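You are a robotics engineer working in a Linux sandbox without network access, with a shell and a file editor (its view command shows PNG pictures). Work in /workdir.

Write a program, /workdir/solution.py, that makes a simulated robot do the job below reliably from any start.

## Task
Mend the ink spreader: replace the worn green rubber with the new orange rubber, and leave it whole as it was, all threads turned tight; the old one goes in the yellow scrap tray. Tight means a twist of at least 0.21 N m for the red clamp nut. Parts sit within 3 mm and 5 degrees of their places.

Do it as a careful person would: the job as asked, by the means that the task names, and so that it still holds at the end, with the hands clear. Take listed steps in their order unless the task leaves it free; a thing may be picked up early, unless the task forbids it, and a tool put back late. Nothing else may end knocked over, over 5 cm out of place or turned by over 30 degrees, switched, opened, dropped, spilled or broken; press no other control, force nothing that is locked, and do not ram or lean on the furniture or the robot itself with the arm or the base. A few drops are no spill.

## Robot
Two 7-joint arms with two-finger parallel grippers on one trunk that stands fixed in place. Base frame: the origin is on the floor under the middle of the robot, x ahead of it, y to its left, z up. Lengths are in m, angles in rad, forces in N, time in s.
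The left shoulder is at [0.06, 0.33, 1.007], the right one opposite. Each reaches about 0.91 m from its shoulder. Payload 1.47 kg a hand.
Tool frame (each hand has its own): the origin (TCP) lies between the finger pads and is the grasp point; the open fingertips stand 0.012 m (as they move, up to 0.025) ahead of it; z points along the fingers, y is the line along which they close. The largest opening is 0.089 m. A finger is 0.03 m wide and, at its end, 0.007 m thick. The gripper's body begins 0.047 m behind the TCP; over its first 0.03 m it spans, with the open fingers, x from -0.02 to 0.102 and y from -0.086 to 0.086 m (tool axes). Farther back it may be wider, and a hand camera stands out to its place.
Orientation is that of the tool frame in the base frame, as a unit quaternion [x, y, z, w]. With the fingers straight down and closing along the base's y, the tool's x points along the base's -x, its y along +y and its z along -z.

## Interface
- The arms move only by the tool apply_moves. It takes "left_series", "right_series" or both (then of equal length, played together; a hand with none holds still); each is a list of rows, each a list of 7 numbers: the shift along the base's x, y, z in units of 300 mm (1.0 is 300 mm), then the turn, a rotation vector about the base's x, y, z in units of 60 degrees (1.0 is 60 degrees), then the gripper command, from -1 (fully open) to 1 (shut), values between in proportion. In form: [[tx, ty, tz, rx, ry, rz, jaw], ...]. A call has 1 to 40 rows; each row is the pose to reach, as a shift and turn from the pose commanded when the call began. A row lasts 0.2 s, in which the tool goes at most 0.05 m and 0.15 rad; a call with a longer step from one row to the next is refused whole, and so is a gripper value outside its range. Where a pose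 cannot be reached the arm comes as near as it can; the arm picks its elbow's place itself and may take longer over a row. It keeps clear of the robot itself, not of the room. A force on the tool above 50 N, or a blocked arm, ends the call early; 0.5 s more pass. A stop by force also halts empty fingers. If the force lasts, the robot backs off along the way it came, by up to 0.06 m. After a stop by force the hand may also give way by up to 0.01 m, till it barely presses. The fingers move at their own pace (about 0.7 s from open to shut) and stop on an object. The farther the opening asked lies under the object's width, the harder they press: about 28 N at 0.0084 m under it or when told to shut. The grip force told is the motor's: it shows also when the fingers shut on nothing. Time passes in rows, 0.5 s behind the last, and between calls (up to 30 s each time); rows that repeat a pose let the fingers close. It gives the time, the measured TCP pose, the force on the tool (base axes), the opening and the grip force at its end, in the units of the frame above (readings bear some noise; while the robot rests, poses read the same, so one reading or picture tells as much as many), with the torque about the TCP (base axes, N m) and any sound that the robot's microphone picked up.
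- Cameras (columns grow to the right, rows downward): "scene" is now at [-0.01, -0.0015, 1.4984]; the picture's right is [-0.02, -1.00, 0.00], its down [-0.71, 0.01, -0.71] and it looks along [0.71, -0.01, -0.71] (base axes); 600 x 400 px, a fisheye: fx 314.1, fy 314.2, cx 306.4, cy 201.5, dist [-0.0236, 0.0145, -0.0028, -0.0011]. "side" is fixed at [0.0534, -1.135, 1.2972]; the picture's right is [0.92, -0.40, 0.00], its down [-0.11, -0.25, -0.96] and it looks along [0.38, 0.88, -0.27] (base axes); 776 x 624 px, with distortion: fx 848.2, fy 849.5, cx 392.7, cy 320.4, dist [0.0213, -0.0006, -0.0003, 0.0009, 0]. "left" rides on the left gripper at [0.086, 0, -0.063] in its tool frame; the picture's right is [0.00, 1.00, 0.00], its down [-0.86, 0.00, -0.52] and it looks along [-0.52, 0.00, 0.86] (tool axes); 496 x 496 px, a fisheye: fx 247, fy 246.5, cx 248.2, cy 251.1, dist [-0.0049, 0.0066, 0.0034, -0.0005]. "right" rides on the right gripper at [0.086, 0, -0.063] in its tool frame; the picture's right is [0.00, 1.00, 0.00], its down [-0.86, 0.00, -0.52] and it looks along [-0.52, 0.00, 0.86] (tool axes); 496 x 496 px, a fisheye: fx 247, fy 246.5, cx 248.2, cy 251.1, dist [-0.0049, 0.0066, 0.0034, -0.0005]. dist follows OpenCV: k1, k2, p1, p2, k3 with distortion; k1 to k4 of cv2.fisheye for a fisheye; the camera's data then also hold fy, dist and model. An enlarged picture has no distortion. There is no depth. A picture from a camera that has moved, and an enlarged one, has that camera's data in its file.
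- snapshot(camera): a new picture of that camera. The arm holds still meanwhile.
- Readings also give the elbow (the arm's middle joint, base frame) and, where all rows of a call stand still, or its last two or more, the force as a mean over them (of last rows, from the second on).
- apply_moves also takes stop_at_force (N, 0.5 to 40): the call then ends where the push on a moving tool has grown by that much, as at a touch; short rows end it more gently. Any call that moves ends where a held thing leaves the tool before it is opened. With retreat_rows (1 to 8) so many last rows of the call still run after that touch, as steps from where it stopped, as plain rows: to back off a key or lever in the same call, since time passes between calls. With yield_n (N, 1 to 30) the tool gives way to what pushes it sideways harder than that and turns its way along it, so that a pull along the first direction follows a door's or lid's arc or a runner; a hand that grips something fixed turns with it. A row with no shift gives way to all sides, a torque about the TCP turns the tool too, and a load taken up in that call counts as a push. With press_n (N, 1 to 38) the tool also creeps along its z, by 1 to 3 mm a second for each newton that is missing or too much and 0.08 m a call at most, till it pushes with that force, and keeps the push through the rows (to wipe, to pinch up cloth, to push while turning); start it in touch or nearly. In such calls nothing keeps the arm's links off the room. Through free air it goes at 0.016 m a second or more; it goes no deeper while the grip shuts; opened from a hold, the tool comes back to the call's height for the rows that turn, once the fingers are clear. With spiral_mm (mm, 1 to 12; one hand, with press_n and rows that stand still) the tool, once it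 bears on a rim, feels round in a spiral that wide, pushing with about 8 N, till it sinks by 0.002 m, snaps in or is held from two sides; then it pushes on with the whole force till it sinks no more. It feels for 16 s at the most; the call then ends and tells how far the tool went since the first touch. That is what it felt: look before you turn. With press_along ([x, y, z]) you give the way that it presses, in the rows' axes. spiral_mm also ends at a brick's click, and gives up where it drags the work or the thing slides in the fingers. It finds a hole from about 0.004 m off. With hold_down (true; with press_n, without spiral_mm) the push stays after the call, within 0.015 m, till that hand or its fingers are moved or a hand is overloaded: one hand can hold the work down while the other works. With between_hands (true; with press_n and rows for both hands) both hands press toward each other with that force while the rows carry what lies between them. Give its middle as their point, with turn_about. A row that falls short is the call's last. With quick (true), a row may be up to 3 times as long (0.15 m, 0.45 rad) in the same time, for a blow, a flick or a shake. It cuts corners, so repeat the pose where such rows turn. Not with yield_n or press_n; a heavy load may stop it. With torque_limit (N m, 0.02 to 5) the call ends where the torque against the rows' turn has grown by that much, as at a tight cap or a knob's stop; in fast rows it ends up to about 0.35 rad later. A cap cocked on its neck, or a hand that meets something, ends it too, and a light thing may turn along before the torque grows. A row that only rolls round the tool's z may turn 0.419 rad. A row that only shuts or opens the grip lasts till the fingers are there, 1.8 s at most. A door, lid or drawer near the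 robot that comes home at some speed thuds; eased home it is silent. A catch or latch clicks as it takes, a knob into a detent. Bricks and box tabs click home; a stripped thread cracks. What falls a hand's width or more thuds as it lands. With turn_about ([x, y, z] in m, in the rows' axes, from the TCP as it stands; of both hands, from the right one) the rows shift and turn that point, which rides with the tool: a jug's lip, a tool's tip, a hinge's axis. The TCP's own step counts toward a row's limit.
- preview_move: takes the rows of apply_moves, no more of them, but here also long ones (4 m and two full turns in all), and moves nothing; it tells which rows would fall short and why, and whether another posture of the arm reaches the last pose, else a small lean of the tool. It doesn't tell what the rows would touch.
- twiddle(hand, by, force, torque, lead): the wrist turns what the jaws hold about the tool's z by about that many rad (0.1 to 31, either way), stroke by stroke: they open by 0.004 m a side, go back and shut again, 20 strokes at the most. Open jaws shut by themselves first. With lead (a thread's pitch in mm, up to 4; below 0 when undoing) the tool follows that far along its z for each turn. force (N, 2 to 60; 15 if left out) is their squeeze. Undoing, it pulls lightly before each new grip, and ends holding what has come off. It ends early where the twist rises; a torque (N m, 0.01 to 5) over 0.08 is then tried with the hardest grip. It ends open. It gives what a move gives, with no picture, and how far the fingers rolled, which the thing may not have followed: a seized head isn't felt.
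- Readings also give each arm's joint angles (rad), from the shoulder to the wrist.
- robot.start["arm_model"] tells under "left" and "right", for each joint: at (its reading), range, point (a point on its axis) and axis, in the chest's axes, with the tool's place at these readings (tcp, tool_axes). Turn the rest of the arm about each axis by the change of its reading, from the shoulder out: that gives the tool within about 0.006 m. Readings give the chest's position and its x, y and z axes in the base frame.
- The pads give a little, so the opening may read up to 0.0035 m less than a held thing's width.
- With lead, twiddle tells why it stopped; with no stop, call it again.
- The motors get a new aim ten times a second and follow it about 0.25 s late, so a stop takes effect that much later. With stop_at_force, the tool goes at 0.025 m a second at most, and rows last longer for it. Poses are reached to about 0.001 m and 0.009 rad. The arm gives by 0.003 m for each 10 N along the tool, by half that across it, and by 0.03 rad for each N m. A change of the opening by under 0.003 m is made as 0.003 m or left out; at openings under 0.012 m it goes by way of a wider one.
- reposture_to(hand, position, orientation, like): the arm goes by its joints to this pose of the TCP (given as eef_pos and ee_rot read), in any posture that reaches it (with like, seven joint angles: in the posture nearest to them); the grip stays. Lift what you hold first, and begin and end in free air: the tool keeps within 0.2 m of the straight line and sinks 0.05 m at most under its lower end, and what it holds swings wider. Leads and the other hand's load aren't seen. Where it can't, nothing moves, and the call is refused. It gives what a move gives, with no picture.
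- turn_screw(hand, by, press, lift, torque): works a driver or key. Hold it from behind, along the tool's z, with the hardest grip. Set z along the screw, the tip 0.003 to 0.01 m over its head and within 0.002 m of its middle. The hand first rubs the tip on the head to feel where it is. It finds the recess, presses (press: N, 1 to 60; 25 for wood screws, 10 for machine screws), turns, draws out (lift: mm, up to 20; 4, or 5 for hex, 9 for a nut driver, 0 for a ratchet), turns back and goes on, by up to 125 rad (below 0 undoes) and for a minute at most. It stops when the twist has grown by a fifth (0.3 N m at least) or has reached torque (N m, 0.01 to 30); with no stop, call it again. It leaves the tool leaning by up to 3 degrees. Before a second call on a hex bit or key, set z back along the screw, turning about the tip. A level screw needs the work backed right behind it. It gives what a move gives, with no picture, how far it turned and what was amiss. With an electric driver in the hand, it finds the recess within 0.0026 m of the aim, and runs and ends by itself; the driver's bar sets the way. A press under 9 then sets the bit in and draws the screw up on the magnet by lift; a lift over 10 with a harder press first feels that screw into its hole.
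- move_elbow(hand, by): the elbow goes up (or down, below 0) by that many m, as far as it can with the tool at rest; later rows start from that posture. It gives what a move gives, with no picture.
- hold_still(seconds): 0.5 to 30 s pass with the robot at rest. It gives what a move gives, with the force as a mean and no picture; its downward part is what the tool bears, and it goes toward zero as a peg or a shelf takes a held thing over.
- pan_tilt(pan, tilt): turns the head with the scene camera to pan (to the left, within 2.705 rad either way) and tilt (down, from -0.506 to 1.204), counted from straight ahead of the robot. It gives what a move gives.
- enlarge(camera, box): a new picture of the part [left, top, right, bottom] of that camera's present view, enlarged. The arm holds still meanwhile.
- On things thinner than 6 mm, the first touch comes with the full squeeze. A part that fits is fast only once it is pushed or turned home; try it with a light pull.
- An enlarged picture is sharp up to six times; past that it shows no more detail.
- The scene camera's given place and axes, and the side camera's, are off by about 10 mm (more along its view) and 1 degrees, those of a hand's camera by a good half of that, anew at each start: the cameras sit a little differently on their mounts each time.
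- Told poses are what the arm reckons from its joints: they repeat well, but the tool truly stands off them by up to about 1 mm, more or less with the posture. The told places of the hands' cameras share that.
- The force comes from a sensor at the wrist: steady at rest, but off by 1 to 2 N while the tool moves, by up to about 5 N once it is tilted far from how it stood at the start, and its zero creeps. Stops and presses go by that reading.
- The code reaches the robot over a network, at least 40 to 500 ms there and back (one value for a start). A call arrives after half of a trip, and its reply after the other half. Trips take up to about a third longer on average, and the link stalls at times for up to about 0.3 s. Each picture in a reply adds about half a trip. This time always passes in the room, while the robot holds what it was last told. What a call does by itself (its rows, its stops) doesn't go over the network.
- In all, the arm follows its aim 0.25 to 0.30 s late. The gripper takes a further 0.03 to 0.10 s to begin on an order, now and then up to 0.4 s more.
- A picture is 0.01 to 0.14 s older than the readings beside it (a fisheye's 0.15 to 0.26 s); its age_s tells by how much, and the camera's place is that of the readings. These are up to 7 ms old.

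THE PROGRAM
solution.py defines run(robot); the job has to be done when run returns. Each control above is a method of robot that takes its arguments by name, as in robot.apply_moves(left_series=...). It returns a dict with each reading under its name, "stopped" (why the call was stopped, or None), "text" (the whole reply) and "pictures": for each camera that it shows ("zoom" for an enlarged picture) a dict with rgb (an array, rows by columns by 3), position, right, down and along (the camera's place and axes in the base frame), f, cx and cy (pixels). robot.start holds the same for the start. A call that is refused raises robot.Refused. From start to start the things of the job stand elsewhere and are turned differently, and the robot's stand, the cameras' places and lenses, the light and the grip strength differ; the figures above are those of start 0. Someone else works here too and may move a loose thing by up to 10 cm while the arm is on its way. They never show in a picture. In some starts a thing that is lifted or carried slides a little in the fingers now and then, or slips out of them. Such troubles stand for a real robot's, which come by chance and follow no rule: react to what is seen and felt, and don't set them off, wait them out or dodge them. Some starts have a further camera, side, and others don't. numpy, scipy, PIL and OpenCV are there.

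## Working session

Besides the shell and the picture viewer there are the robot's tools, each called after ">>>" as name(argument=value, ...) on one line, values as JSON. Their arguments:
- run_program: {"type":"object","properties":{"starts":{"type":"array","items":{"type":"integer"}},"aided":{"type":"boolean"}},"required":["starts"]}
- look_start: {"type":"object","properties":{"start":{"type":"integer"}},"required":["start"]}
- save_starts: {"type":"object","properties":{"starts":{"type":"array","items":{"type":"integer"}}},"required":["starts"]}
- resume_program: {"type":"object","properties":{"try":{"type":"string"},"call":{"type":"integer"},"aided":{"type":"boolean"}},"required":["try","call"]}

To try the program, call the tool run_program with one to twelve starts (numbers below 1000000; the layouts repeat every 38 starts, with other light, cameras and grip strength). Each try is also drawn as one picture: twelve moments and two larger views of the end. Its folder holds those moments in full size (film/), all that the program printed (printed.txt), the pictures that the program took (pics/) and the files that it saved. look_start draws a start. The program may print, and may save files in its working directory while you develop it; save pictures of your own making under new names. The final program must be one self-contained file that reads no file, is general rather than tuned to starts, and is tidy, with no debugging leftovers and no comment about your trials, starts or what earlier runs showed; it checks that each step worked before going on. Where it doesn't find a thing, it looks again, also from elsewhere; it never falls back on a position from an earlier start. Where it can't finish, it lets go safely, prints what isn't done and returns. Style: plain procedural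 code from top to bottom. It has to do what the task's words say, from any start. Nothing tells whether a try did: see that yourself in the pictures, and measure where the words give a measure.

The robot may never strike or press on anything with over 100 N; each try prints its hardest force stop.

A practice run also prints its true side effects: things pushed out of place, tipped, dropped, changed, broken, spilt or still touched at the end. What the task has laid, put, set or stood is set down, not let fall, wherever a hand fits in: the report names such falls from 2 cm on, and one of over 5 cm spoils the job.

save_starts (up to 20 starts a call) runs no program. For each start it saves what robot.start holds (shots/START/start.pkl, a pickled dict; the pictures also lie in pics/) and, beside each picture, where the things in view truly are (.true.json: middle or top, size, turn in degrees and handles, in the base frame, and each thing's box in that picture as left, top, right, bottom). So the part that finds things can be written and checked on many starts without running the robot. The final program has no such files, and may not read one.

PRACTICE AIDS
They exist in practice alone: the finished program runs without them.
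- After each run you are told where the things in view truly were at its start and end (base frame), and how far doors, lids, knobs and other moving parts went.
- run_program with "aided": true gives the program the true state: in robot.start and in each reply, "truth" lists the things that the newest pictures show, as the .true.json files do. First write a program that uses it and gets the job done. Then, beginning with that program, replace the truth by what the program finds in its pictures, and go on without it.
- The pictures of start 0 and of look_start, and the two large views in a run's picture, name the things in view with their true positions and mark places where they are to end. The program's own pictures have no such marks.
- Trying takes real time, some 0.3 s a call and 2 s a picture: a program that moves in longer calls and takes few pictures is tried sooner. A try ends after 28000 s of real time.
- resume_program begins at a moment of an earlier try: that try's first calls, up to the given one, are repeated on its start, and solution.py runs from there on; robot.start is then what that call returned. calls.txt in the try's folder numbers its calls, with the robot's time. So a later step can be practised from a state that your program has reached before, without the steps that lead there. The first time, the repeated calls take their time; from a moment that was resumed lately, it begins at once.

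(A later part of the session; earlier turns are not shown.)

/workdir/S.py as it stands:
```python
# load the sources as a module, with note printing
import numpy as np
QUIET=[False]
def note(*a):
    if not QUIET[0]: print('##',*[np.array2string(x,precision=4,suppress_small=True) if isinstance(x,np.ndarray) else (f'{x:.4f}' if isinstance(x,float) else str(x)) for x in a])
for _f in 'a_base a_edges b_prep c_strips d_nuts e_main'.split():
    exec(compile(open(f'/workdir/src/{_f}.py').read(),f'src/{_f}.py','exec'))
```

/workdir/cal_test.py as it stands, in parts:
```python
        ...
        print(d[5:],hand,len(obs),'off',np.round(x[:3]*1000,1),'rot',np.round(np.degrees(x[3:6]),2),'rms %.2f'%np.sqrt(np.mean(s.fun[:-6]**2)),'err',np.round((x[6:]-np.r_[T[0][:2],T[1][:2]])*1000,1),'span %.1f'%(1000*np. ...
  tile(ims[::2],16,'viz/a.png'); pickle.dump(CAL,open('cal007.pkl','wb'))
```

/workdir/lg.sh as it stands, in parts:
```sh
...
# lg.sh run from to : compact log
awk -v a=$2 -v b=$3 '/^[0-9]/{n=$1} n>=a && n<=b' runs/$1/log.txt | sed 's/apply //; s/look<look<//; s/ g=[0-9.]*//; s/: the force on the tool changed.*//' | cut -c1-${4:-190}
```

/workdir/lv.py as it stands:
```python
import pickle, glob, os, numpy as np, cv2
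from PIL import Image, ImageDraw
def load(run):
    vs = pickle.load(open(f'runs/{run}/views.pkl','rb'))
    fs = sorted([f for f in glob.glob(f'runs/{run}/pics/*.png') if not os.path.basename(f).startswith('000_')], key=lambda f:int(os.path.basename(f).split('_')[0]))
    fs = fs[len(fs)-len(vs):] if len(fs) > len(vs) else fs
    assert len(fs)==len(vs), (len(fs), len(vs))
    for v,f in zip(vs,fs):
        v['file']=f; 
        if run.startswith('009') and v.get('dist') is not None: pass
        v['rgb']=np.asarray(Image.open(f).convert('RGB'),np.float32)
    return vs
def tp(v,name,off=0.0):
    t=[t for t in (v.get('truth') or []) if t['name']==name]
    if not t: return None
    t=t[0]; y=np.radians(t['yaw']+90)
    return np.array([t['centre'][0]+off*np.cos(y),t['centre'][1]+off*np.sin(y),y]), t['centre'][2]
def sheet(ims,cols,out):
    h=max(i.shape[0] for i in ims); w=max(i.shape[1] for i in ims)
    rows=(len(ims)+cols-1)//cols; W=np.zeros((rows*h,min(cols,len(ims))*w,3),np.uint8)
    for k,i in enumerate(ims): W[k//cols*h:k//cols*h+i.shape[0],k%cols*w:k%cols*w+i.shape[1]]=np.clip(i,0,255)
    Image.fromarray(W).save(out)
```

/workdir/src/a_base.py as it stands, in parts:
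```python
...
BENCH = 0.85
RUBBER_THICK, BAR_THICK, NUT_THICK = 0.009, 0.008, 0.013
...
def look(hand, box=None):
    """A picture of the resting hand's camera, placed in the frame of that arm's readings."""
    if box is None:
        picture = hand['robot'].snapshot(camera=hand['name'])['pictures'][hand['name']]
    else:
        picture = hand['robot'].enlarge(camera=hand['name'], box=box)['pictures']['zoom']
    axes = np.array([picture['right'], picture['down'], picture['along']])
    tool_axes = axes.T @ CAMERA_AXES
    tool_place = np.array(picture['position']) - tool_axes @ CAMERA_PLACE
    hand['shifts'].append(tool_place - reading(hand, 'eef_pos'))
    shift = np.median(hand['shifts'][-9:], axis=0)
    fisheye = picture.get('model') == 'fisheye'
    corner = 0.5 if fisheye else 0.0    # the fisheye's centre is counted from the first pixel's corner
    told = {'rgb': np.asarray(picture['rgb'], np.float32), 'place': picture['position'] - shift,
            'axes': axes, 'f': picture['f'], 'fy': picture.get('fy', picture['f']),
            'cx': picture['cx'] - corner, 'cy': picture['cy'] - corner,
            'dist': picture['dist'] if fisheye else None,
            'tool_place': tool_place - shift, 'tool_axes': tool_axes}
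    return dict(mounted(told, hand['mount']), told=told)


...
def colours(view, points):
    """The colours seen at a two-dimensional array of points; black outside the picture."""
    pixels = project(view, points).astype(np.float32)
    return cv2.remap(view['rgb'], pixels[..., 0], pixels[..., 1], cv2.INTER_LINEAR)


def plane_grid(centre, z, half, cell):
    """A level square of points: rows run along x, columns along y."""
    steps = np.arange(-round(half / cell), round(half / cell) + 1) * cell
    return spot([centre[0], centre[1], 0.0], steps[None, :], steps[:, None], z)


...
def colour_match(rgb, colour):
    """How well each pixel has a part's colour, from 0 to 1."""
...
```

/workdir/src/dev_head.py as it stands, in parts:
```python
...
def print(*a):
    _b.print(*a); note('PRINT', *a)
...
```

```bash
cd /workdir; python3 - <<'E'
import pickle,glob,numpy as np
for n in list(range(100,138))+[92,168]:
    s=pickle.load(open(f'shots/{n}/start.pkl','rb'))
    print(n,n%38, s['left_eef_pos'], s['left_joint angles'][6], s['right_eef_pos'], s['right_joint angles'][6], s['left_ee_rot'], s['right_ee_rot'], list(s['pictures']))
import sys; sys.path.insert(0,'/workdir')
from S import *
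from lv import *
vs=load('014_start62')
g=np.array([0.6236,0.0051,BENCH+NUT_THICK])
ims=[]
for i in (70,71,72):
    v=vs[i]
    grid = plane_grid(g, g[2], 0.05, 0.0004)
    c=colours(v,grid); ims+= [c, np.repeat(colour_match(c,'red')[...,None]*255,3,2)]
    print(c[125,150], c[125,190], c[125,125])
sheet(ims,2,'viz/a.png')
E
```

```text
100 24 [0.3388, 0.1964, 1.1658] -2.388 [0.3768, -0.1061, 1.1229] -2.454 [0.0, 1.0, 0.0, 0.0] [0.0, 1.0, 0.0, 0.0] ['scene', 'right', 'left', 'side']
101 25 [0.3293, 0.2119, 1.1652] -2.445 [0.3862, -0.0651, 1.0937] -2.468 [0.0, 1.0, 0.0, -0.001] [0.0, 1.0, 0.0, 0.0] ['scene', 'right', 'left', 'side']
102 26 [0.3746, 0.1143, 1.113] -2.438 [0.3544, -0.1659, 1.157] -2.402 [0.0, 1.0, 0.0, 0.0] [0.0, 1.0, 0.0, 0.001] ['scene', 'right', 'left', 'side']
103 27 [0.3626, 0.1471, 1.1227] -2.374 [0.3477, -0.1809, 1.1209] -2.37 [0.001, 1.0, 0.001, -0.001] [0.001, 1.0, 0.0, 0.0] ['scene', 'right', 'left', 'side']
104 28 [0.3539, 0.1694, 1.1848] -2.501 [0.3567, -0.1613, 1.1843] -2.423 [-0.001, 1.0, 0.0, -0.001] [0.0, 1.0, 0.0, 0.0] ['scene', 'right', 'left', 'side']
105 29 [0.3285, 0.2136, 1.1692] -2.274 [0.3675, -0.1359, 1.1933] -2.459 [0.001, 1.0, 0.001, 0.0] [0.001, 1.0, 0.001, 0.001] ['scene', 'right', 'left', 'side']
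106 30 [0.3683, 0.1329, 1.1215] -2.416 [0.3544, -0.1678, 1.1812] -2.391 [0.001, 1.0, 0.0, 0.0] [0.001, 1.0, 0.0, 0.001] ['scene', 'right', 'left', 'side']
107 31 [0.368, 0.1326, 1.1624] -2.412 [0.3663, -0.1367, 1.1721] -2.449 [0.001, 1.0, 0.0, 0.0] [0.0, 1.0, 0.0, 0.0] ['scene', 'right', 'left', 'side']
108 32 [0.3794, 0.0974, 1.1499] -2.487 [0.3496, -0.1759, 1.101] -2.37 [0.0, 1.0, 0.001, 0.0] [0.0, 1.0, 0.0, 0.0] ['scene', 'right', 'left', 'side']
109 33 [0.332, 0.2082, 1.1497] -2.381 [0.3887, -0.046, 1.0933] -2.438 [-0.001, 1.0, 0.0, 0.0] [0.0, 1.0, 0.0, 0.0] ['scene', 'right', 'left', 'side']
110 34 [0.3633, 0.1464, 1.1062] -2.365 [0.3527, -0.1699, 1.1252] -2.374 [0.001, 1.0, 0.0, 0.0] [0.0, 1.0, 0.0, 0.0] ['scene', 'right', 'left', 'side']
111 35 [0.3727, 0.1208, 1.1315] -2.466 [0.359, -0.1563, 1.1634] -2.409 [0.001, 1.0, 0.0, 0.0] [0.001, 1.0, -0.001, 0.0] ['scene', 'right', 'left', 'side']
112 36 [0.36, 0.1523, 1.1532] -2.503 [0.3613, -0.1514, 1.1132] -2.421 [0.002, 1.0, 0.0, -0.001] [0.001, 1.0, 0.0, 0.0] ['scene', 'right', 'left', 'side']
113 37 [0.3506, 0.1746, 1.1973] -2.55 [0.3655, -0.1397, 1.0947] -2.436 [0.0, 1.0, 0.0, 0.0] [0.0, 1.0, 0.0, -0.001] ['scene', 'right', 'left', 'side']
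114 0 [0.3568, 0.1617, 1.1878] -2.419 [0.3557, -0.1632, 1.1267] -2.377 [0.0, 1.0, 0.0, 0.0] [0.0, 1.0, 0.0, 0.0] ['scene', 'right', 'left', 'side']
115 1 [0.3317, 0.2081, 1.1758] -2.402 [0.3798, -0.0966, 1.1824] -2.492 [0.0, 1.0, 0.0, 0.0] [0.0, 1.0, 0.0, 0.0] ['scene', 'right', 'left', 'side']
116 2 [0.3197, 0.2251, 1.157] -2.377 [0.3801, -0.0975, 1.1443] -2.468 [0.001, 1.0, 0.0, 0.0] [0.002, 1.0, 0.0, 0.0] ['scene', 'right', 'left', 'side']
117 3 [0.3294, 0.2126, 1.1601] -2.489 [0.3787, -0.0992, 1.0929] -2.466 [0.0, 1.0, -0.001, 0.0] [-0.001, 1.0, 0.0, 0.0] ['scene', 'right', 'left', 'side']
118 4 [0.3846, 0.0741, 1.1858] -2.489 [0.335, -0.2029, 1.1637] -2.391 [0.0, 1.0, 0.0, 0.0] [0.0, 1.0, -0.001, -0.001] ['scene', 'right', 'left', 'side']
119 5 [0.3789, 0.098, 1.1796] -2.494 [0.3489, -0.1784, 1.1951] -2.396 [0.0, 1.0, 0.001, 0.0] [0.001, 1.0, 0.0, 0.0] ['scene', 'right', 'left', 'side']
120 6 [0.3475, 0.1799, 1.1028] -2.484 [0.3693, -0.1313, 1.1677] -2.445 [0.0, 1.0, 0.0, 0.0] [0.001, 1.0, 0.0, 0.0] ['scene', 'right', 'left', 'side']
121 7 [0.4884, 0.0952, 1.1019] -2.63 [0.3998, -0.2333, 1.1067] -2.435 [-0.001, 1.0, 0.001, 0.0] [0.0, 1.0, 0.0, 0.0] ['scene', 'right', 'left', 'side']
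122 8 [0.3856, 0.0672, 1.1783] -2.471 [0.3403, -0.1926, 1.1943] -2.393 [0.0, 1.0, 0.0, 0.0] [-0.001, 1.0, 0.0, 0.0] ['scene', 'right', 'left', 'side']
123 9 [0.3594, 0.1544, 1.1314] -2.423 [0.3621, -0.1489, 1.1542] -2.463 [0.001, 1.0, 0.0, 0.0] [0.001, 1.0, 0.0, 0.0] ['scene', 'right', 'left', 'side']
124 10 [0.3635, 0.1449, 1.1254] -2.445 [0.3747, -0.1145, 1.1024] -2.452 [0.0, 1.0, 0.0, 0.0] [0.0, 1.0, 0.0, 0.0] ['scene', 'right', 'left', 'side']
125 11 [0.382, 0.0853, 1.0918] -2.466 [0.3413, -0.1914, 1.1979] -2.395 [0.001, 1.0, -0.001, 0.0] [0.0, 1.0, 0.0, 0.0] ['scene', 'right', 'left', 'side']
126 12 [0.3753, 0.1118, 1.1416] -2.459 [0.3561, -0.1628, 1.1859] -2.395 [0.0, 1.0, 0.0, 0.0] [0.0, 1.0, 0.001, 0.0] ['scene', 'right', 'left', 'side']
127 13 [0.3279, 0.2135, 1.1678] -2.382 [0.3771, -0.1055, 1.1241] -2.454 [0.0, 1.0, 0.0, 0.0] [0.0, 1.0, 0.0, 0.0] ['scene', 'right', 'left', 'side']
128 14 [0.3787, 0.0983, 1.0916] -2.475 [0.3788, -0.2657, 1.1057] -2.433 [0.0, 1.0, 0.0, 0.0] [0.001, 1.0, -0.002, 0.0] ['scene', 'right', 'left', 'side']
129 15 [0.3725, 0.1205, 1.1432] -2.452 [0.369, -0.1315, 1.1003] -2.447 [0.0, 1.0, 0.0, 0.0] [0.0, 1.0, 0.0, 0.0] ['scene', 'right', 'left', 'side']
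130 16 [0.3786, 0.1015, 1.104] -2.452 [0.359, -0.1559, 1.1096] -2.454 [0.0, 1.0, 0.0, 0.0] [-0.001, 1.0, -0.001, 0.0] ['scene', 'right', 'left', 'side']
131 17 [0.3539, 0.1681, 1.1715] -2.351 [0.3742, -0.115, 1.1578] -2.459 [0.0, 1.0, 0.0, 0.0] [0.0, 1.0, 0.0, 0.0] ['scene', 'right', 'left', 'side']
132 18 [0.3553, 0.165, 1.1307] -2.482 [0.3565, -0.1617, 1.1541] -2.438 [0.0, 1.0, 0.0, 0.0] [0.001, 1.0, 0.0, 0.0] ['scene', 'right', 'left', 'side']
133 19 [0.4017, 0.2304, 1.1208] -2.377 [0.3707, -0.1248, 1.1263] -2.442 [0.0, 1.0, 0.0, 0.0] [0.0, 1.0, 0.0, 0.0] ['scene', 'right', 'left', 'side']
134 20 [0.3426, 0.1891, 1.1791] -2.409 [0.3815, -0.0881, 1.1464] -2.475 [0.0, 1.0, 0.0, -0.001] [0.0, 1.0, 0.0, 0.0] ['scene', 'right', 'left', 'side']
135 21 [0.3798, 0.0942, 1.1821] -2.478 [0.3315, -0.2088, 1.1326] -2.402 [0.001, 1.0, 0.0, 0.0] [0.001, 1.0, 0.0, 0.0] ['scene', 'right', 'left', 'side']
136 22 [0.3795, 0.0964, 1.1144] -2.475 [0.3928, -0.2444, 1.0977] -2.431 [0.0, 1.0, 0.0, 0.001] [0.0, 1.0, 0.0, 0.0] ['scene', 'right', 'left', 'side']
137 23 [0.3986, 0.234, 1.0926] -2.45 [0.381, -0.091, 1.1534] -2.48 [0.001, 1.0, -0.001, 0.0] [0.0, 1.0, 0.001, 0.0] ['scene', 'right', 'left', 'side']
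92 16 [0.3748, 0.1144, 1.1923] -2.478 [0.3431, -0.1888, 1.1572] -2.374 [0.0, 1.0, 0.0, 0.001] [0.002, 1.0, -0.001, -0.001] ['scene', 'right', 'left', 'side']
168 16 [0.3754, 0.1116, 1.1362] -2.459 [0.3456, -0.1839, 1.1106] -2.37 [0.0, 1.0, 0.0, 0.0] [0.0, 1.0, 0.001, -0.001] ['scene', 'right', 'left', 'side']
[254.57812   92.671875  83.5     ] [70.65234 67.96484 80.0293 ] [46.410156 18.660156 15.71875 ]
[205.97168  58.21289  49.0625 ] [55.       55.282227 65.37305 ] [71.19629   8.165039  5.736328]
[252.78613 137.09766 129.69238] [78.625 59.875 51.625] [83.98242    7.783203   6.8359375]
```

View /workdir/viz/a.png

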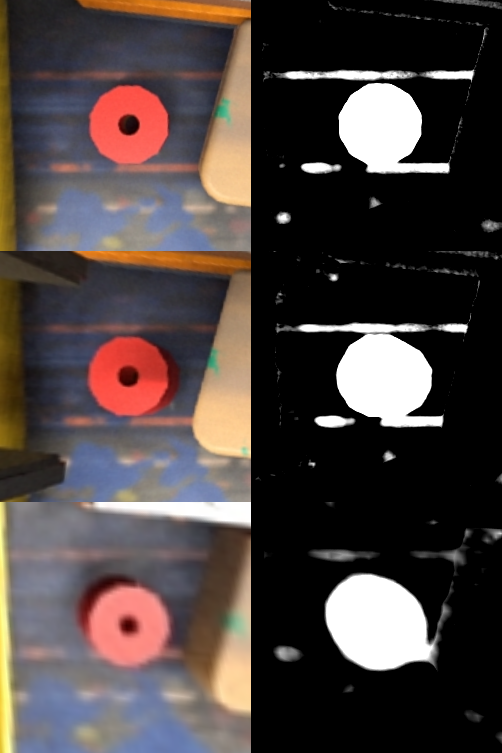

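```bash
cd /workdir; grep -n 'STEP\|PRINT' runs/014_start72/log.txt | cut -c1-160; awk '/STEP put the new/{f=1} f' runs/014_start72/log.txt | grep -v 'travel<\|snaps\|enlar' | sed 's/apply //; s/ g=[0-9.]*//; s/: the force on the tool changed.*//' | cut -c1-175 | head -130
```

```text
6:## STEP calibrate the first camera 4 6.6000
22:## STEP bring the spreader within reach 17 26.6000
26:## STEP feel its height with the first hand 19 30.2000
34:## STEP calibrate the second camera 24 41.5000
50:## STEP feel its height with the second hand 37 60.6000
59:## STEP loosen the nuts 43 73.8000
92:## STEP take the left nut off 70 116.6000
146:## STEP take the right nut off 118 218.6000
200:## STEP take the clamp bar off 166 320.9000
233:## STEP put the worn rubber in the scrap tray 188 352.1000
277:## STEP put the new rubber on 217 395.9000
340:## STEP put the clamp bar on 258 453.4000
418:## PRINT Trouble: the clamp bar does not lie in its place.
426:## PRINT Trouble: the clamp bar was not gripped.
437:## PRINT Trouble: the clamp bar was not gripped.
462:## PRINT Trouble: the clamp bar was not gripped.
486:## PRINT Trouble: the clamp bar was not gripped.
489:## PRINT Not done: put the clamp bar on; put the left nut on; put the right nut on; tighten the nuts; slide the spreader back; see that the spreader is whol
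## STEP put the new rubber on 217 395.9000
## holder [ 0.5249 -0.0224  0.733 ] 0.8773 [ 0.5242 -0.0214  0.7277] [1.     0.9583 0.9722 1.     0.75   0.2917]
## see the new rubber 0.8907 [0.5129 0.2805 0.1091 0.875  0.0001] [1.     1.     0.9722 1.     0.9583 0.9583]
226 hold_ rest<take_hold<take_strip l t=414.1 p=[0.4967, 0.3464, 0.9196] yaw=95.8 pit=0.0 F=[0.1, -0.5, -0.1] T=[0.06, 0.01, 0.01] w=0.0619 q7=-1.501
227 take_hold<take_strip<put_strip_on l t=416.4 p=[0.4967, 0.3466, 0.8898] yaw=95.8 pit=0.0 F=[0.0, -0.7, -0.3] T=[0.1, -0.01, 0.01] w=0.0619 q7=-1.504
228 set_jaws<take_hold<take_strip l t=418.2 p=[0.4969, 0.3466, 0.8903] yaw=96.3 pit=0.0 F=[-0.1, -1.0, 0.1] T=[0.19, -0.04, 0.01] w=0.0465 q7=-1.497
      truth: new [0.504, 0.279, 0.871] -84/0
## grip [ 0.6156  0.3492  2.4507 -0.1547  1.3252] [0.7778 0.7222 1.        nan 1.        nan]
230 take_strip<put_strip_on l t=419.9 p=[0.4964, 0.3464, 0.8965] yaw=96.3 pit=0.0 F=[-0.4, -0.6, -1.3] T=[0.15, -0.06, 0.0] w=0.0465 q7=-1.496
231 hold_ rest<pull<take_strip l t=421.1 p=[0.4964, 0.3468, 0.8971] yaw=96.3 pit=0.0 F=[-0.1, -0.4, -1.3] T=[0.13, -0.02, 0.01] w=0.0465 q7=-1.496
232 take_strip<put_strip_on l t=423.2 p=[0.4967, 0.3466, 0.919] yaw=96.3 pit=0.3 F=[0.4, -0.8, -1.7] T=[0.17, 0.05, 0.0] w=0.0465 q7=-1.503
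233 hold_ rest<pull<take_strip l t=424.5 p=[0.4966, 0.3466, 0.9188] yaw=96.3 pit=0.3 F=[0.1, -0.9, -1.3] T=[0.19, 0.02, 0.01] w=0.0465 q7=-1.503
      truth: new [0.504, 0.28, 0.899] -84/1
## grip [ 1.0704  0.7062  2.8553 -0.2716  0.2269] [0.7778 0.7222 0.9722    nan 1.        nan]
235 carry_strip<take_strip<put_strip_on l t=426.4 p=[0.4967, 0.346, 0.9194] yaw=96.3 pit=0.3 F=[0.2, -0.9, -1.2] T=[0.19, 0.02, 0.0] w=0.0465 q7=-1.499
236 carry_strip<locate_studs<lay_on_studs l t=429.6 p=[0.5162, 0.0615, 0.9191] yaw=131.5 pit=0.6 F=[0.0, -0.9, -1.4] T=[0.16, 0.04, 0.0] w=0.0465 q7=-0.283
      truth: new [0.561, 0.011, 0.901] -49/1
      truth: new [0.561, 0.011, 0.9] -49/1
## stud [ 0.3 -0.2  0. ] 0.7693
239 carry_strip<locate_studs<lay_on_studs l t=432.1 p=[0.5493, 0.0242, 0.9193] yaw=131.5 pit=0.4 F=[-0.1, -0.9, -1.5] T=[0.17, 0.03, 0.0] w=0.0465 q7=-0.237
      truth: new [0.594, -0.027, 0.9] -49/1
## stud [ 0.2 -1.   0. ] 0.7562
## studs apart 0.1445
242 carry_strip<lay_on_studs<put_strip_on l t=434.8 p=[0.4728, 0.0226, 0.919] yaw=131.5 pit=0.4 F=[0.1, -0.6, -1.8] T=[0.13, 0.06, 0.01] w=0.0465 q7=-0.171
      truth: new [0.517, -0.028, 0.9] -49/1
## grip [-0.0028 -0.2301  0.6423  0.048   2.8836] [0.7778 0.7639 0.9722    nan 1.        nan]
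244 settle<lay_on_studs<put_strip_on l t=436.6 p=[0.4733, 0.0225, 0.9134] yaw=131.5 pit=0.4 F=[0.2, -0.7, -1.3] T=[0.15, 0.07, 0.01] w=0.0465 q7=-0.169
245 hold_ rest<slips_over_studs<lay_on_studs l t=437.9 p=[0.4733, 0.0225, 0.9134] yaw=131.5 pit=0.4 F=[0.3, -0.6, -1.4] T=[0.13, 0.1, 0.02] w=0.0465 q7=-0.169
246 slips_over_studs<lay_on_studs<put_strip_on l t=439.4 p=[0.4731, 0.0225, 0.9092] yaw=131.5 pit=0.3 F=[0.3, -0.8, -1.7] T=[0.15, 0.09, 0.01] w=0.0465 q7=-0.169
247 hold_ rest<slips_over_studs<lay_on_studs l t=440.6 p=[0.4732, 0.0224, 0.9095] yaw=131.5 pit=0.5 F=[0.0, -1.1, -1.6] T=[0.2, 0.04, 0.01] w=0.0465 q7=-0.169
## push -0.2000 0.0927
248 slips_over_studs<lay_on_studs<put_strip_on l t=441.9 p=[0.4734, 0.0225, 0.9074] yaw=131.5 pit=0.5 F=[0.2, -0.6, -1.7] T=[0.13, 0.06, 0.01] w=0.0465 q7=-0.168
249 hold_ rest<slips_over_studs<lay_on_studs l t=443.1 p=[0.4733, 0.0226, 0.9071] yaw=131.5 pit=0.5 F=[0.1, -0.7, -1.4] T=[0.13, 0.05, 0.01] w=0.0465 q7=-0.168
## push 0.0000 0.0510
250 slips_over_studs<lay_on_studs<put_strip_on l t=444.4 p=[0.4732, 0.0228, 0.9054] yaw=131.5 pit=0.3 F=[0.3, -0.6, -1.9] T=[0.12, 0.09, 0.01] w=0.0465 q7=-0.168
251 hold_ rest<slips_over_studs<lay_on_studs l t=445.7 p=[0.4732, 0.0227, 0.9056] yaw=131.5 pit=0.5 F=[0.3, -0.6, -1.9] T=[0.13, 0.09, 0.01] w=0.0465 q7=-0.168
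## push -0.5000 0.0141
252 lower_to_touch<lay_on_studs<put_strip_on l t=447.3 p=[0.4736, 0.0222, 0.8994] yaw=131.3 pit=0.5 F=[0.3, -1.1, -0.4] T=[0.16, 0.07, 0.02] w=0.0465 q7=-0.166 !! stopped in r
253 lower_to_touch<lay_on_studs<put_strip_on l t=448.6 p=[0.4736, 0.0222, 0.8994] yaw=131.3 pit=0.5 F=[0.6, -1.2, -0.1] T=[0.16, 0.08, 0.01] w=0.0465 q7=-0.166 !! stopped in r
## touch 0.0170
254 set_jaws<release<lay_on_studs l t=449.8 p=[0.4736, 0.0223, 0.8994] yaw=131.3 pit=0.5 F=[0.4, -0.9, -0.3] T=[0.11, 0.05, 0.01] w=0.0626 q7=-0.166
255 release<lay_on_studs<put_strip_on l t=450.9 p=[0.4727, 0.0225, 0.9407] yaw=131.5 pit=0.5 F=[0.3, -1.2, -0.5] T=[0.17, 0.04, 0.0] w=0.0626 q7=-0.175
      truth: new [0.518, -0.028, 0.862] -49/0
## see the new rubber 0.8315 [ 0.5243 -0.0213  0.7269  0.867   0.0013] [0.9861 0.9722 1.     1.     0.7083 0.625 ]
## laid [-0.1369  0.703   3.4098  0.0277  1.3307]
## STEP put the clamp bar on 258 453.4000
## holder [ 0.5259 -0.022   0.733 ] 0.8798 [ 0.5242 -0.0214  0.7271] [0.9861 0.9583 0.9444 1.     0.7917 0.625 ]
## see the clamp bar 0.8922 [0.5695 0.0171 0.734  0.8796 0.0056] [1. 1. 1. 1. 1. 1.]
264 hold_ rest<take_hold<take_strip l t=462.7 p=[0.5242, 0.0677, 0.9285] yaw=131.9 pit=0.5 F=[-0.1, -0.9, -0.1] T=[0.11, -0.02, 0.01] w=0.0399 q7=-0.29
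265 take_hold<take_strip<put_strip_on l t=464.9 p=[0.5242, 0.0675, 0.8981] yaw=131.9 pit=0.3 F=[0.1, -1.3, -0.4] T=[0.17, 0.0, 0.0] w=0.0399 q7=-0.283
266 set_jaws<take_hold<take_strip l t=466.4 p=[0.5243, 0.0674, 0.8985] yaw=131.8 pit=0.4 F=[0.0, -1.1, -0.1] T=[0.15, -0.01, 0.01] w=0.0259 q7=-0.284
      truth: bar [0.569, 0.017, 0.876] -48/0
## grip [-0.5527  0.06    3.3785  0.2982 -0.2766] [0.7778 0.7778 1.        nan 1.        nan]
268 take_strip<put_strip_on l t=468.0 p=[0.5238, 0.0678, 0.9045] yaw=131.8 pit=0.2 F=[0.1, -0.9, -1.7] T=[0.18, 0.05, 0.01] w=0.0259 q7=-0.284
269 hold_ rest<pull<take_strip l t=469.3 p=[0.5237, 0.0667, 0.9052] yaw=131.8 pit=0.2 F=[0.3, -1.1, -1.4] T=[0.19, 0.09, 0.0] w=0.0259 q7=-0.283
270 take_strip<put_strip_on l t=471.1 p=[0.5241, 0.0671, 0.9226] yaw=131.8 pit=0.3 F=[0.4, -1.3, -1.4] T=[0.23, 0.11, 0.0] w=0.0259 q7=-0.288
271 hold_ rest<pull<take_strip l t=472.4 p=[0.524, 0.0671, 0.9222] yaw=131.8 pit=0.2 F=[0.0, -1.0, -1.6] T=[0.19, 0.05, 0.01] w=0.0259 q7=-0.286
      truth: bar [0.569, 0.017, 0.9] -48/0
## grip [-0.526   0.1816  3.3744  0.5499 -0.3938] [0.7778 0.6806 1.        nan 1.        nan]
273 carry_strip<take_strip<put_strip_on l t=474.3 p=[0.5249, 0.0671, 0.9216] yaw=131.3 pit=0.8 F=[0.4, -1.3, -1.2] T=[0.23, 0.1, 0.01] w=0.0259 q7=-0.298
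274 carry_strip<locate_studs<lay_on_studs l t=475.7 p=[0.5164, 0.0623, 0.9218] yaw=131.3 pit=0.8 F=[0.0, -1.4, -1.4] T=[0.26, 0.05, 0.01] w=0.0259 q7=-0.284
      truth: bar [0.561, 0.011, 0.9] -49/0
      truth: bar [0.561, 0.011, 0.899] -49/0
## stud [-0.2 -0.2  0. ] 0.8224
277 carry_strip<locate_studs<lay_on_studs l t=478.2 p=[0.5501, 0.0247, 0.9216] yaw=131.3 pit=0.8 F=[0.0, -0.9, -1.8] T=[0.17, 0.05, 0.0] w=0.0259 q7=-0.237
      truth: bar [0.595, -0.026, 0.899] -49/0
## stud [ 0.1 -1.   0. ] 0.8110
## studs apart 0.1448
280 carry_strip<lay_on_studs<put_strip_on l t=481.0 p=[0.4791, 0.0281, 0.921] yaw=130.9 pit=0.7 F=[0.1, -1.0, -1.9] T=[0.19, 0.06, 0.01] w=0.0259 q7=-0.197
      truth: bar [0.524, -0.023, 0.899] -49/0
## grip [-1.4157  0.348   0.2564  1.1961 -1.8089] [0.75   0.7639 1.        nan 0.875     nan]
282 settle<lay_on_studs<put_strip_on l t=482.8 p=[0.4794, 0.0283, 0.9155] yaw=130.9 pit=0.7 F=[0.0, -1.2, -1.6] T=[0.22, 0.04, 0.01] w=0.0259 q7=-0.195
283 hold_ rest<slips_over_studs<lay_on_studs l t=484.1 p=[0.4794, 0.0283, 0.9156] yaw=130.9 pit=0.7 F=[0.1, -1.2, -1.7] T=[0.22, 0.06, 0.01] w=0.0259 q7=-0.195
284 slips_over_studs<lay_on_studs<put_strip_on l t=485.5 p=[0.4795, 0.0283, 0.9119] yaw=131.0 pit=0.8 F=[0.5, -1.2, -1.3] T=[0.23, 0.02, 0.08] w=0.0259 q7=-0.192
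285 hold_ rest<slips_over_studs<lay_on_studs l t=486.8 p=[0.4795, 0.0282, 0.9119] yaw=131.0 pit=0.8 F=[0.5, -1.0, -1.0] T=[0.24, 0.01, 0.1] w=0.0259 q7=-0.192
## push 0.7000 0.1049
286 slips_over_studs<lay_on_studs<put_strip_on l t=488.0 p=[0.4794, 0.0283, 0.9091] yaw=130.9 pit=0.7 F=[-0.1, -1.1, -1.3] T=[0.25, 0.0, 0.06] w=0.0259 q7=-0.192
287 hold_ rest<slips_over_studs<lay_on_studs l t=489.3 p=[0.4796, 0.0283, 0.9093] yaw=130.9 pit=0.7 F=[0.1, -1.3, -1.5] T=[0.25, 0.03, 0.04] w=0.0259 q7=-0.192
## push 0.2000 0.0520
288 slips_over_studs<lay_on_studs<put_strip_on l t=490.6 p=[0.4792, 0.0283, 0.9076] yaw=130.9 pit=0.7 F=[0.1, -1.1, -1.6] T=[0.22, 0.05, 0.03] w=0.0259 q7=-0.192
289 hold_ rest<slips_over_studs<lay_on_studs l t=491.9 p=[0.4793, 0.0282, 0.9078] yaw=130.9 pit=0.7 F=[-0.2, -1.3, -1.4] T=[0.25, -0.01, 0.02] w=0.0259 q7=-0.194
## push 0.3000 0.0768
290 lower_to_touch<lay_on_studs<put_strip_on l t=493.7 p=[0.4795, 0.0285, 0.8991] yaw=131.0 pit=1.1 F=[0.1, -1.0, -1.5] T=[0.18, 0.05, 0.01] w=0.0259 q7=-0.192 !! stopped in r
291 lower_to_touch<lay_on_studs<put_strip_on l t=495.1 p=[0.4798, 0.0279, 0.8967] yaw=131.0 pit=1.1 F=[-0.2, -1.1, -0.7] T=[0.18, -0.03, 0.02] w=0.0259 q7=-0.192 !! stopped in
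292 lower_to_touch<lay_on_studs<put_strip_on l t=496.5 p=[0.4797, 0.0277, 0.8953] yaw=131.0 pit=1.4 F=[-0.4, -0.2, -0.1] T=[-0.02, -0.08, 0.0] w=0.0259 q7=-0.188 !! stopped in
## touch 0.0018
293 set_jaws<release<lay_on_studs l t=497.8 p=[0.4794, 0.0278, 0.895] yaw=131.0 pit=0.6 F=[-0.2, -1.4, 0.2] T=[0.19, -0.04, 0.01] w=0.0416 q7=-0.187
294 release<lay_on_studs<put_strip_on l t=498.8 p=[0.4789, 0.0281, 0.9398] yaw=131.0 pit=0.7 F=[-0.1, -1.1, -0.9] T=[0.15, -0.02, 0.02] w=0.0416 q7=-0.199
      truth: holder [0.552, 0.001, 0.868] -49/0; bar [0.524, -0.023, 0.876] -49/3
## see the clamp bar 0.8406 [ 0.5258 -0.0246  0.7192  0.8767 -0.0004] [0.6667 0.4583 1.     0.2778 0.2083 0.5   ]
## see the clamp bar 0.8050 [ 0.5241 -0.0231  0.7256  0.8793 -0.0416] [0.9306 0.5417 0.2778 1.     0.4583 0.7917]
## see the clamp bar 0.7479 [ 0.5171 -0.0129  0.7287  0.855   0.0299] [0.0972 0.8056 0.4444 0.2222 0.4167 0.2917]
## see the clamp bar 0.7610 [ 0.5242 -0.0231  0.724   0.8781 -0.0504] [0.6944 0.4583 0.     1.     0.1667 0.75  ]
## see the clamp bar 0.7526 [ 0.5299 -0.0276  0.7247  0.8876 -0.051 ] [0.875  0.8333 1.     0.4444 0.2083 0.375 ]
## see the clamp bar 0.7795 [ 0.5251 -0.0248  0.7143  0.875  -0.0002] [0.9861 1.     1.     0.     0.5833 0.2917]
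## see the clamp bar 0.7758 [ 0.5255 -0.0218  0.7202  0.884  -0.0243] [1.     1.     1.     0.3056 0.7083 0.7083]
## see the clamp bar 0.7958 [ 0.5251 -0.0245  0.714   0.8756  0.0019] [0.9861 1.     1.     0.     0.6667 0.25  ]
## see the clamp bar 0.7779 [ 0.5256 -0.0219  0.7209  0.8839 -0.028 ] [1.     1.     1.     1.     0.75   0.8333]
## see the clamp bar 0.7419 [ 0.5245 -0.0231  0.7159  0.883  -0.0009] [0.8194 0.375  0.3056 1.     0.25   0.8333]
## see the clamp bar 0.7203 [ 0.5237 -0.0227  0.7226  0.8795 -0.0503] [0.5972 0.125  0.5    0.6111 0.2917 0.5833]
## see the clamp bar 0.7467 [ 0.5239 -0.0234  0.7242  0.8751 -0.0751] [0.4444 0.4444 0.     0.6667 0.     0.75  ]
## see the clamp bar 0.7781 [ 0.524  -0.0232  0.7213  0.879  -0.0429] [0.6806 0.3889 0.8333 1.     0.2083 0.875 ]
## see the clamp bar 0.7081 [ 0.5294 -0.0273  0.7246  0.8892 -0.073 ] [0.8472 0.7639 1.     0.5556 0.4167 0.25  ]
## laid [  5.2427  -5.3192  -0.4328  14.1833 -73.0443]
## PRINT Trouble: the clamp bar does not lie in its place.
## see the clamp bar 0.7227 [ 0.5321 -0.0302  0.7243  0.8891 -0.0307] [0.9028 0.8472 0.6667 0.8333 0.2917 0.3333]
305 hold_ rest<take_hold<take_strip l t=531.3 p=[0.4872, 0.0208, 0.9364] yaw=131.6 pit=0.1 F=[-0.4, -1.2, 0.1] T=[0.15, -0.07, 0.01] w=0.0395 q7=-0.173
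306 take_hold<take_strip<put_strip_on l t=533.6 p=[0.4868, 0.0207, 0.9051] yaw=131.6 pit=-0.0 F=[-0.4, -1.2, -0.1] T=[0.16, -0.07, 0.01] w=0.0395 q7=-0.164
307 set_jaws<take_hold<take_strip l t=535.0 p=[0.4869, 0.0208, 0.9054] yaw=131.6 pit=0.1 F=[0.1, -1.0, -0.2] T=[0.13, -0.03, 0.01] w=0.0077 q7=-0.164
## PRINT Trouble: the clamp bar was not gripped.
308 set_jaws<release<let_go l t=536.6 p=[0.4869, 0.0207, 0.9054] yaw=131.6 pit=0.1 F=[-0.1, -1.3, -0.1] T=[0.16, -0.03, 0.0] w=0.0241 q7=-0.164
309 release<let_go l t=537.6 p=[0.4869, 0.0207, 0.9398] yaw=131.6 pit=0.1 F=[-0.5, -1.2, -0.7] T=[0.16, -0.07, 0.01] w=0.0241 q7=-0.173
## see the clamp bar 0.7172 [ 0.524  -0.0207  0.7215  0.8874 -0.0069] [0.9028 0.6389 0.4722 1.     0.2917 0.25  ]
314 hold_ rest<take_hold<take_strip l t=543.7 p=[0.4789, 0.0301, 0.9352] yaw=131.6 pit=-0.0 F=[0.0, -0.9, -0.3] T=[0.1, -0.03, 0.0] w=0.0399 q7=-0.185
315 take_hold<take_strip<put_strip_on l t=546.0 p=[0.4793, 0.0295, 0.9053] yaw=131.6 pit=-0.0 F=[-0.1, -1.2, 0.2] T=[0.15, -0.03, 0.01] w=0.0399 q7=-0.175
316 set_jaws<take_hold<take_strip l t=547.4 p=[0.4793, 0.0295, 0.9056] yaw=131.6 pit=-0.0 F=[-0.3, -0.9, 0.1] T=[0.14, -0.06, 0.0] w=0.0077 q7=-0.176
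## PRINT Trouble: the clamp bar was not gripped.
317 set_jaws<release<let_go l t=549.0 p=[0.4793, 0.0295, 0.9056] yaw=131.6 pit=-0.0 F=[-0.2, -1.0, 0.1] T=[0.14, -0.05, 0.01] w=0.0241 q7=-0.176
318 release<let_go l t=550.0 p=[0.4787, 0.03, 0.9395] yaw=131.5 pit=0.2 F=[0.0, -1.0, 0.1] T=[0.11, -0.01, 0.01] w=0.0241 q7=-0.188
## see the clamp bar 0.7298 [ 0.5245 -0.0214  0.7179  0.885  -0.0003] [0.9028 0.3056 0.1389 1.     0.7083 0.5833]
## see the clamp bar 0.7148 [ 0.5302 -0.0273  0.7227  0.8894 -0.0585] [0.8472 0.8333 1.     0.75   0.2083 0.25  ]
## see the clamp bar 0.7498 [ 0.5108 -0.0076  0.7246  0.8619 -0.1854] [0.375  0.5139 0.     0.1389 0.3333 0.2083]
## see the clamp bar 0.7741 [ 0.5244 -0.0228  0.7231  0.8794 -0.0372] [0.7917 0.3056 0.     1.     0.25   0.8333]
## see the clamp bar 0.7151 [ 0.5302 -0.0272  0.7226  0.8895 -0.0599] [0.8333 0.8333 1.     0.75   0.25   0.25  ]
## see the clamp bar 0.8685 [ 0.5259 -0.0199  0.7158  0.8874 -0.0081] [1.     1.     1.     0.9444 0.625  0.7083]
## see the clamp bar 0.7342 [ 0.5246 -0.0217  0.7129  0.8851  0.0003] [0.8889 0.4444 0.2778 1.     0.6667 0.625 ]
## see the clamp bar 0.7135 [ 0.53   -0.027   0.7217  0.889  -0.0644] [0.8194 0.8333 0.6944 0.5833 0.1667 0.25  ]
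## see the clamp bar 0.7406 [ 0.5094 -0.0058  0.7192  0.8608 -0.2063] [0.2778 0.8333 0.0278 0.25   0.25   0.3333]
## see the clamp bar 0.7839 [ 0.5244 -0.0229  0.7217  0.8792 -0.0405] [0.8333 0.5278 0.25   1.     0.2917 0.6667]
## see the clamp bar 0.7180 [ 0.5337 -0.031   0.7213  0.8941 -0.046 ] [0.9583 0.8611 1.        nan 0.5417 0.25  ]
```

```bash
cd /workdir; awk '/STEP put the clamp bar on/{f=1} f' runs/014_start72/log.txt | grep 'truth\|snaps' | cut -c1-150 | tail -42 | head -30; python3 - <<'E'
from lv import *
vs=load('014_start72')
for i,v in enumerate(vs):
    if v['call']>290 and v['call']<320: print(i,v['call'],v['who'],[ (t['centre'],t['tilt']) for t in v['truth'] if t['name']=='clamp bar'])
ids=[i for i,v in enumerate(vs) if v['call']>290][:4]
sheet([vs[i]['rgb'] for i in ids],2,'viz/a.png')
E
```

```text
260 snaps look<look<locate_holder pic51
262 snaps look<look<locate_strip pic52
267 snaps look<look<grip_shift pic53
      truth: bar [0.569, 0.017, 0.876] -48/0
272 snaps look<look<grip_shift pic54
      truth: bar [0.569, 0.017, 0.9] -48/0
275 snaps look<look<locate_studs pic55
      truth: bar [0.561, 0.011, 0.9] -49/0
      truth: bar [0.561, 0.011, 0.899] -49/0
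278 snaps look<look<locate_studs pic57
      truth: bar [0.595, -0.026, 0.899] -49/0
281 snaps look<look<grip_shift pic59
      truth: bar [0.524, -0.023, 0.899] -49/0
297 snaps look<look<locate_strip pic60
      truth: holder [0.552, 0.001, 0.868] -49/0; bar [0.524, -0.023, 0.876] -49/3
299 snaps look<look<survey pic61
301 snaps look<look<locate_strip pic62
303 snaps look<look<locate_strip pic63
312 snaps look<look<locate_strip pic64
321 snaps look<look<locate_strip pic65
323 snaps look<look<survey pic66
325 snaps look<look<locate_strip pic67
334 snaps look<look<locate_strip pic68
      truth: bar [0.525, -0.023, 0.876] -50/3
336 snaps look<look<survey pic69
338 snaps look<look<locate_strip pic70
60 297 look<look<locate_strip [([0.524, -0.023, 0.876], 3)]
61 299 look<look<survey [([0.524, -0.023, 0.876], 3)]
62 301 look<look<locate_strip [([0.524, -0.023, 0.876], 3)]
63 303 look<look<locate_strip [([0.524, -0.023, 0.876], 3)]
64 312 look<look<locate_strip [([0.524, -0.023, 0.876], 3)]
```

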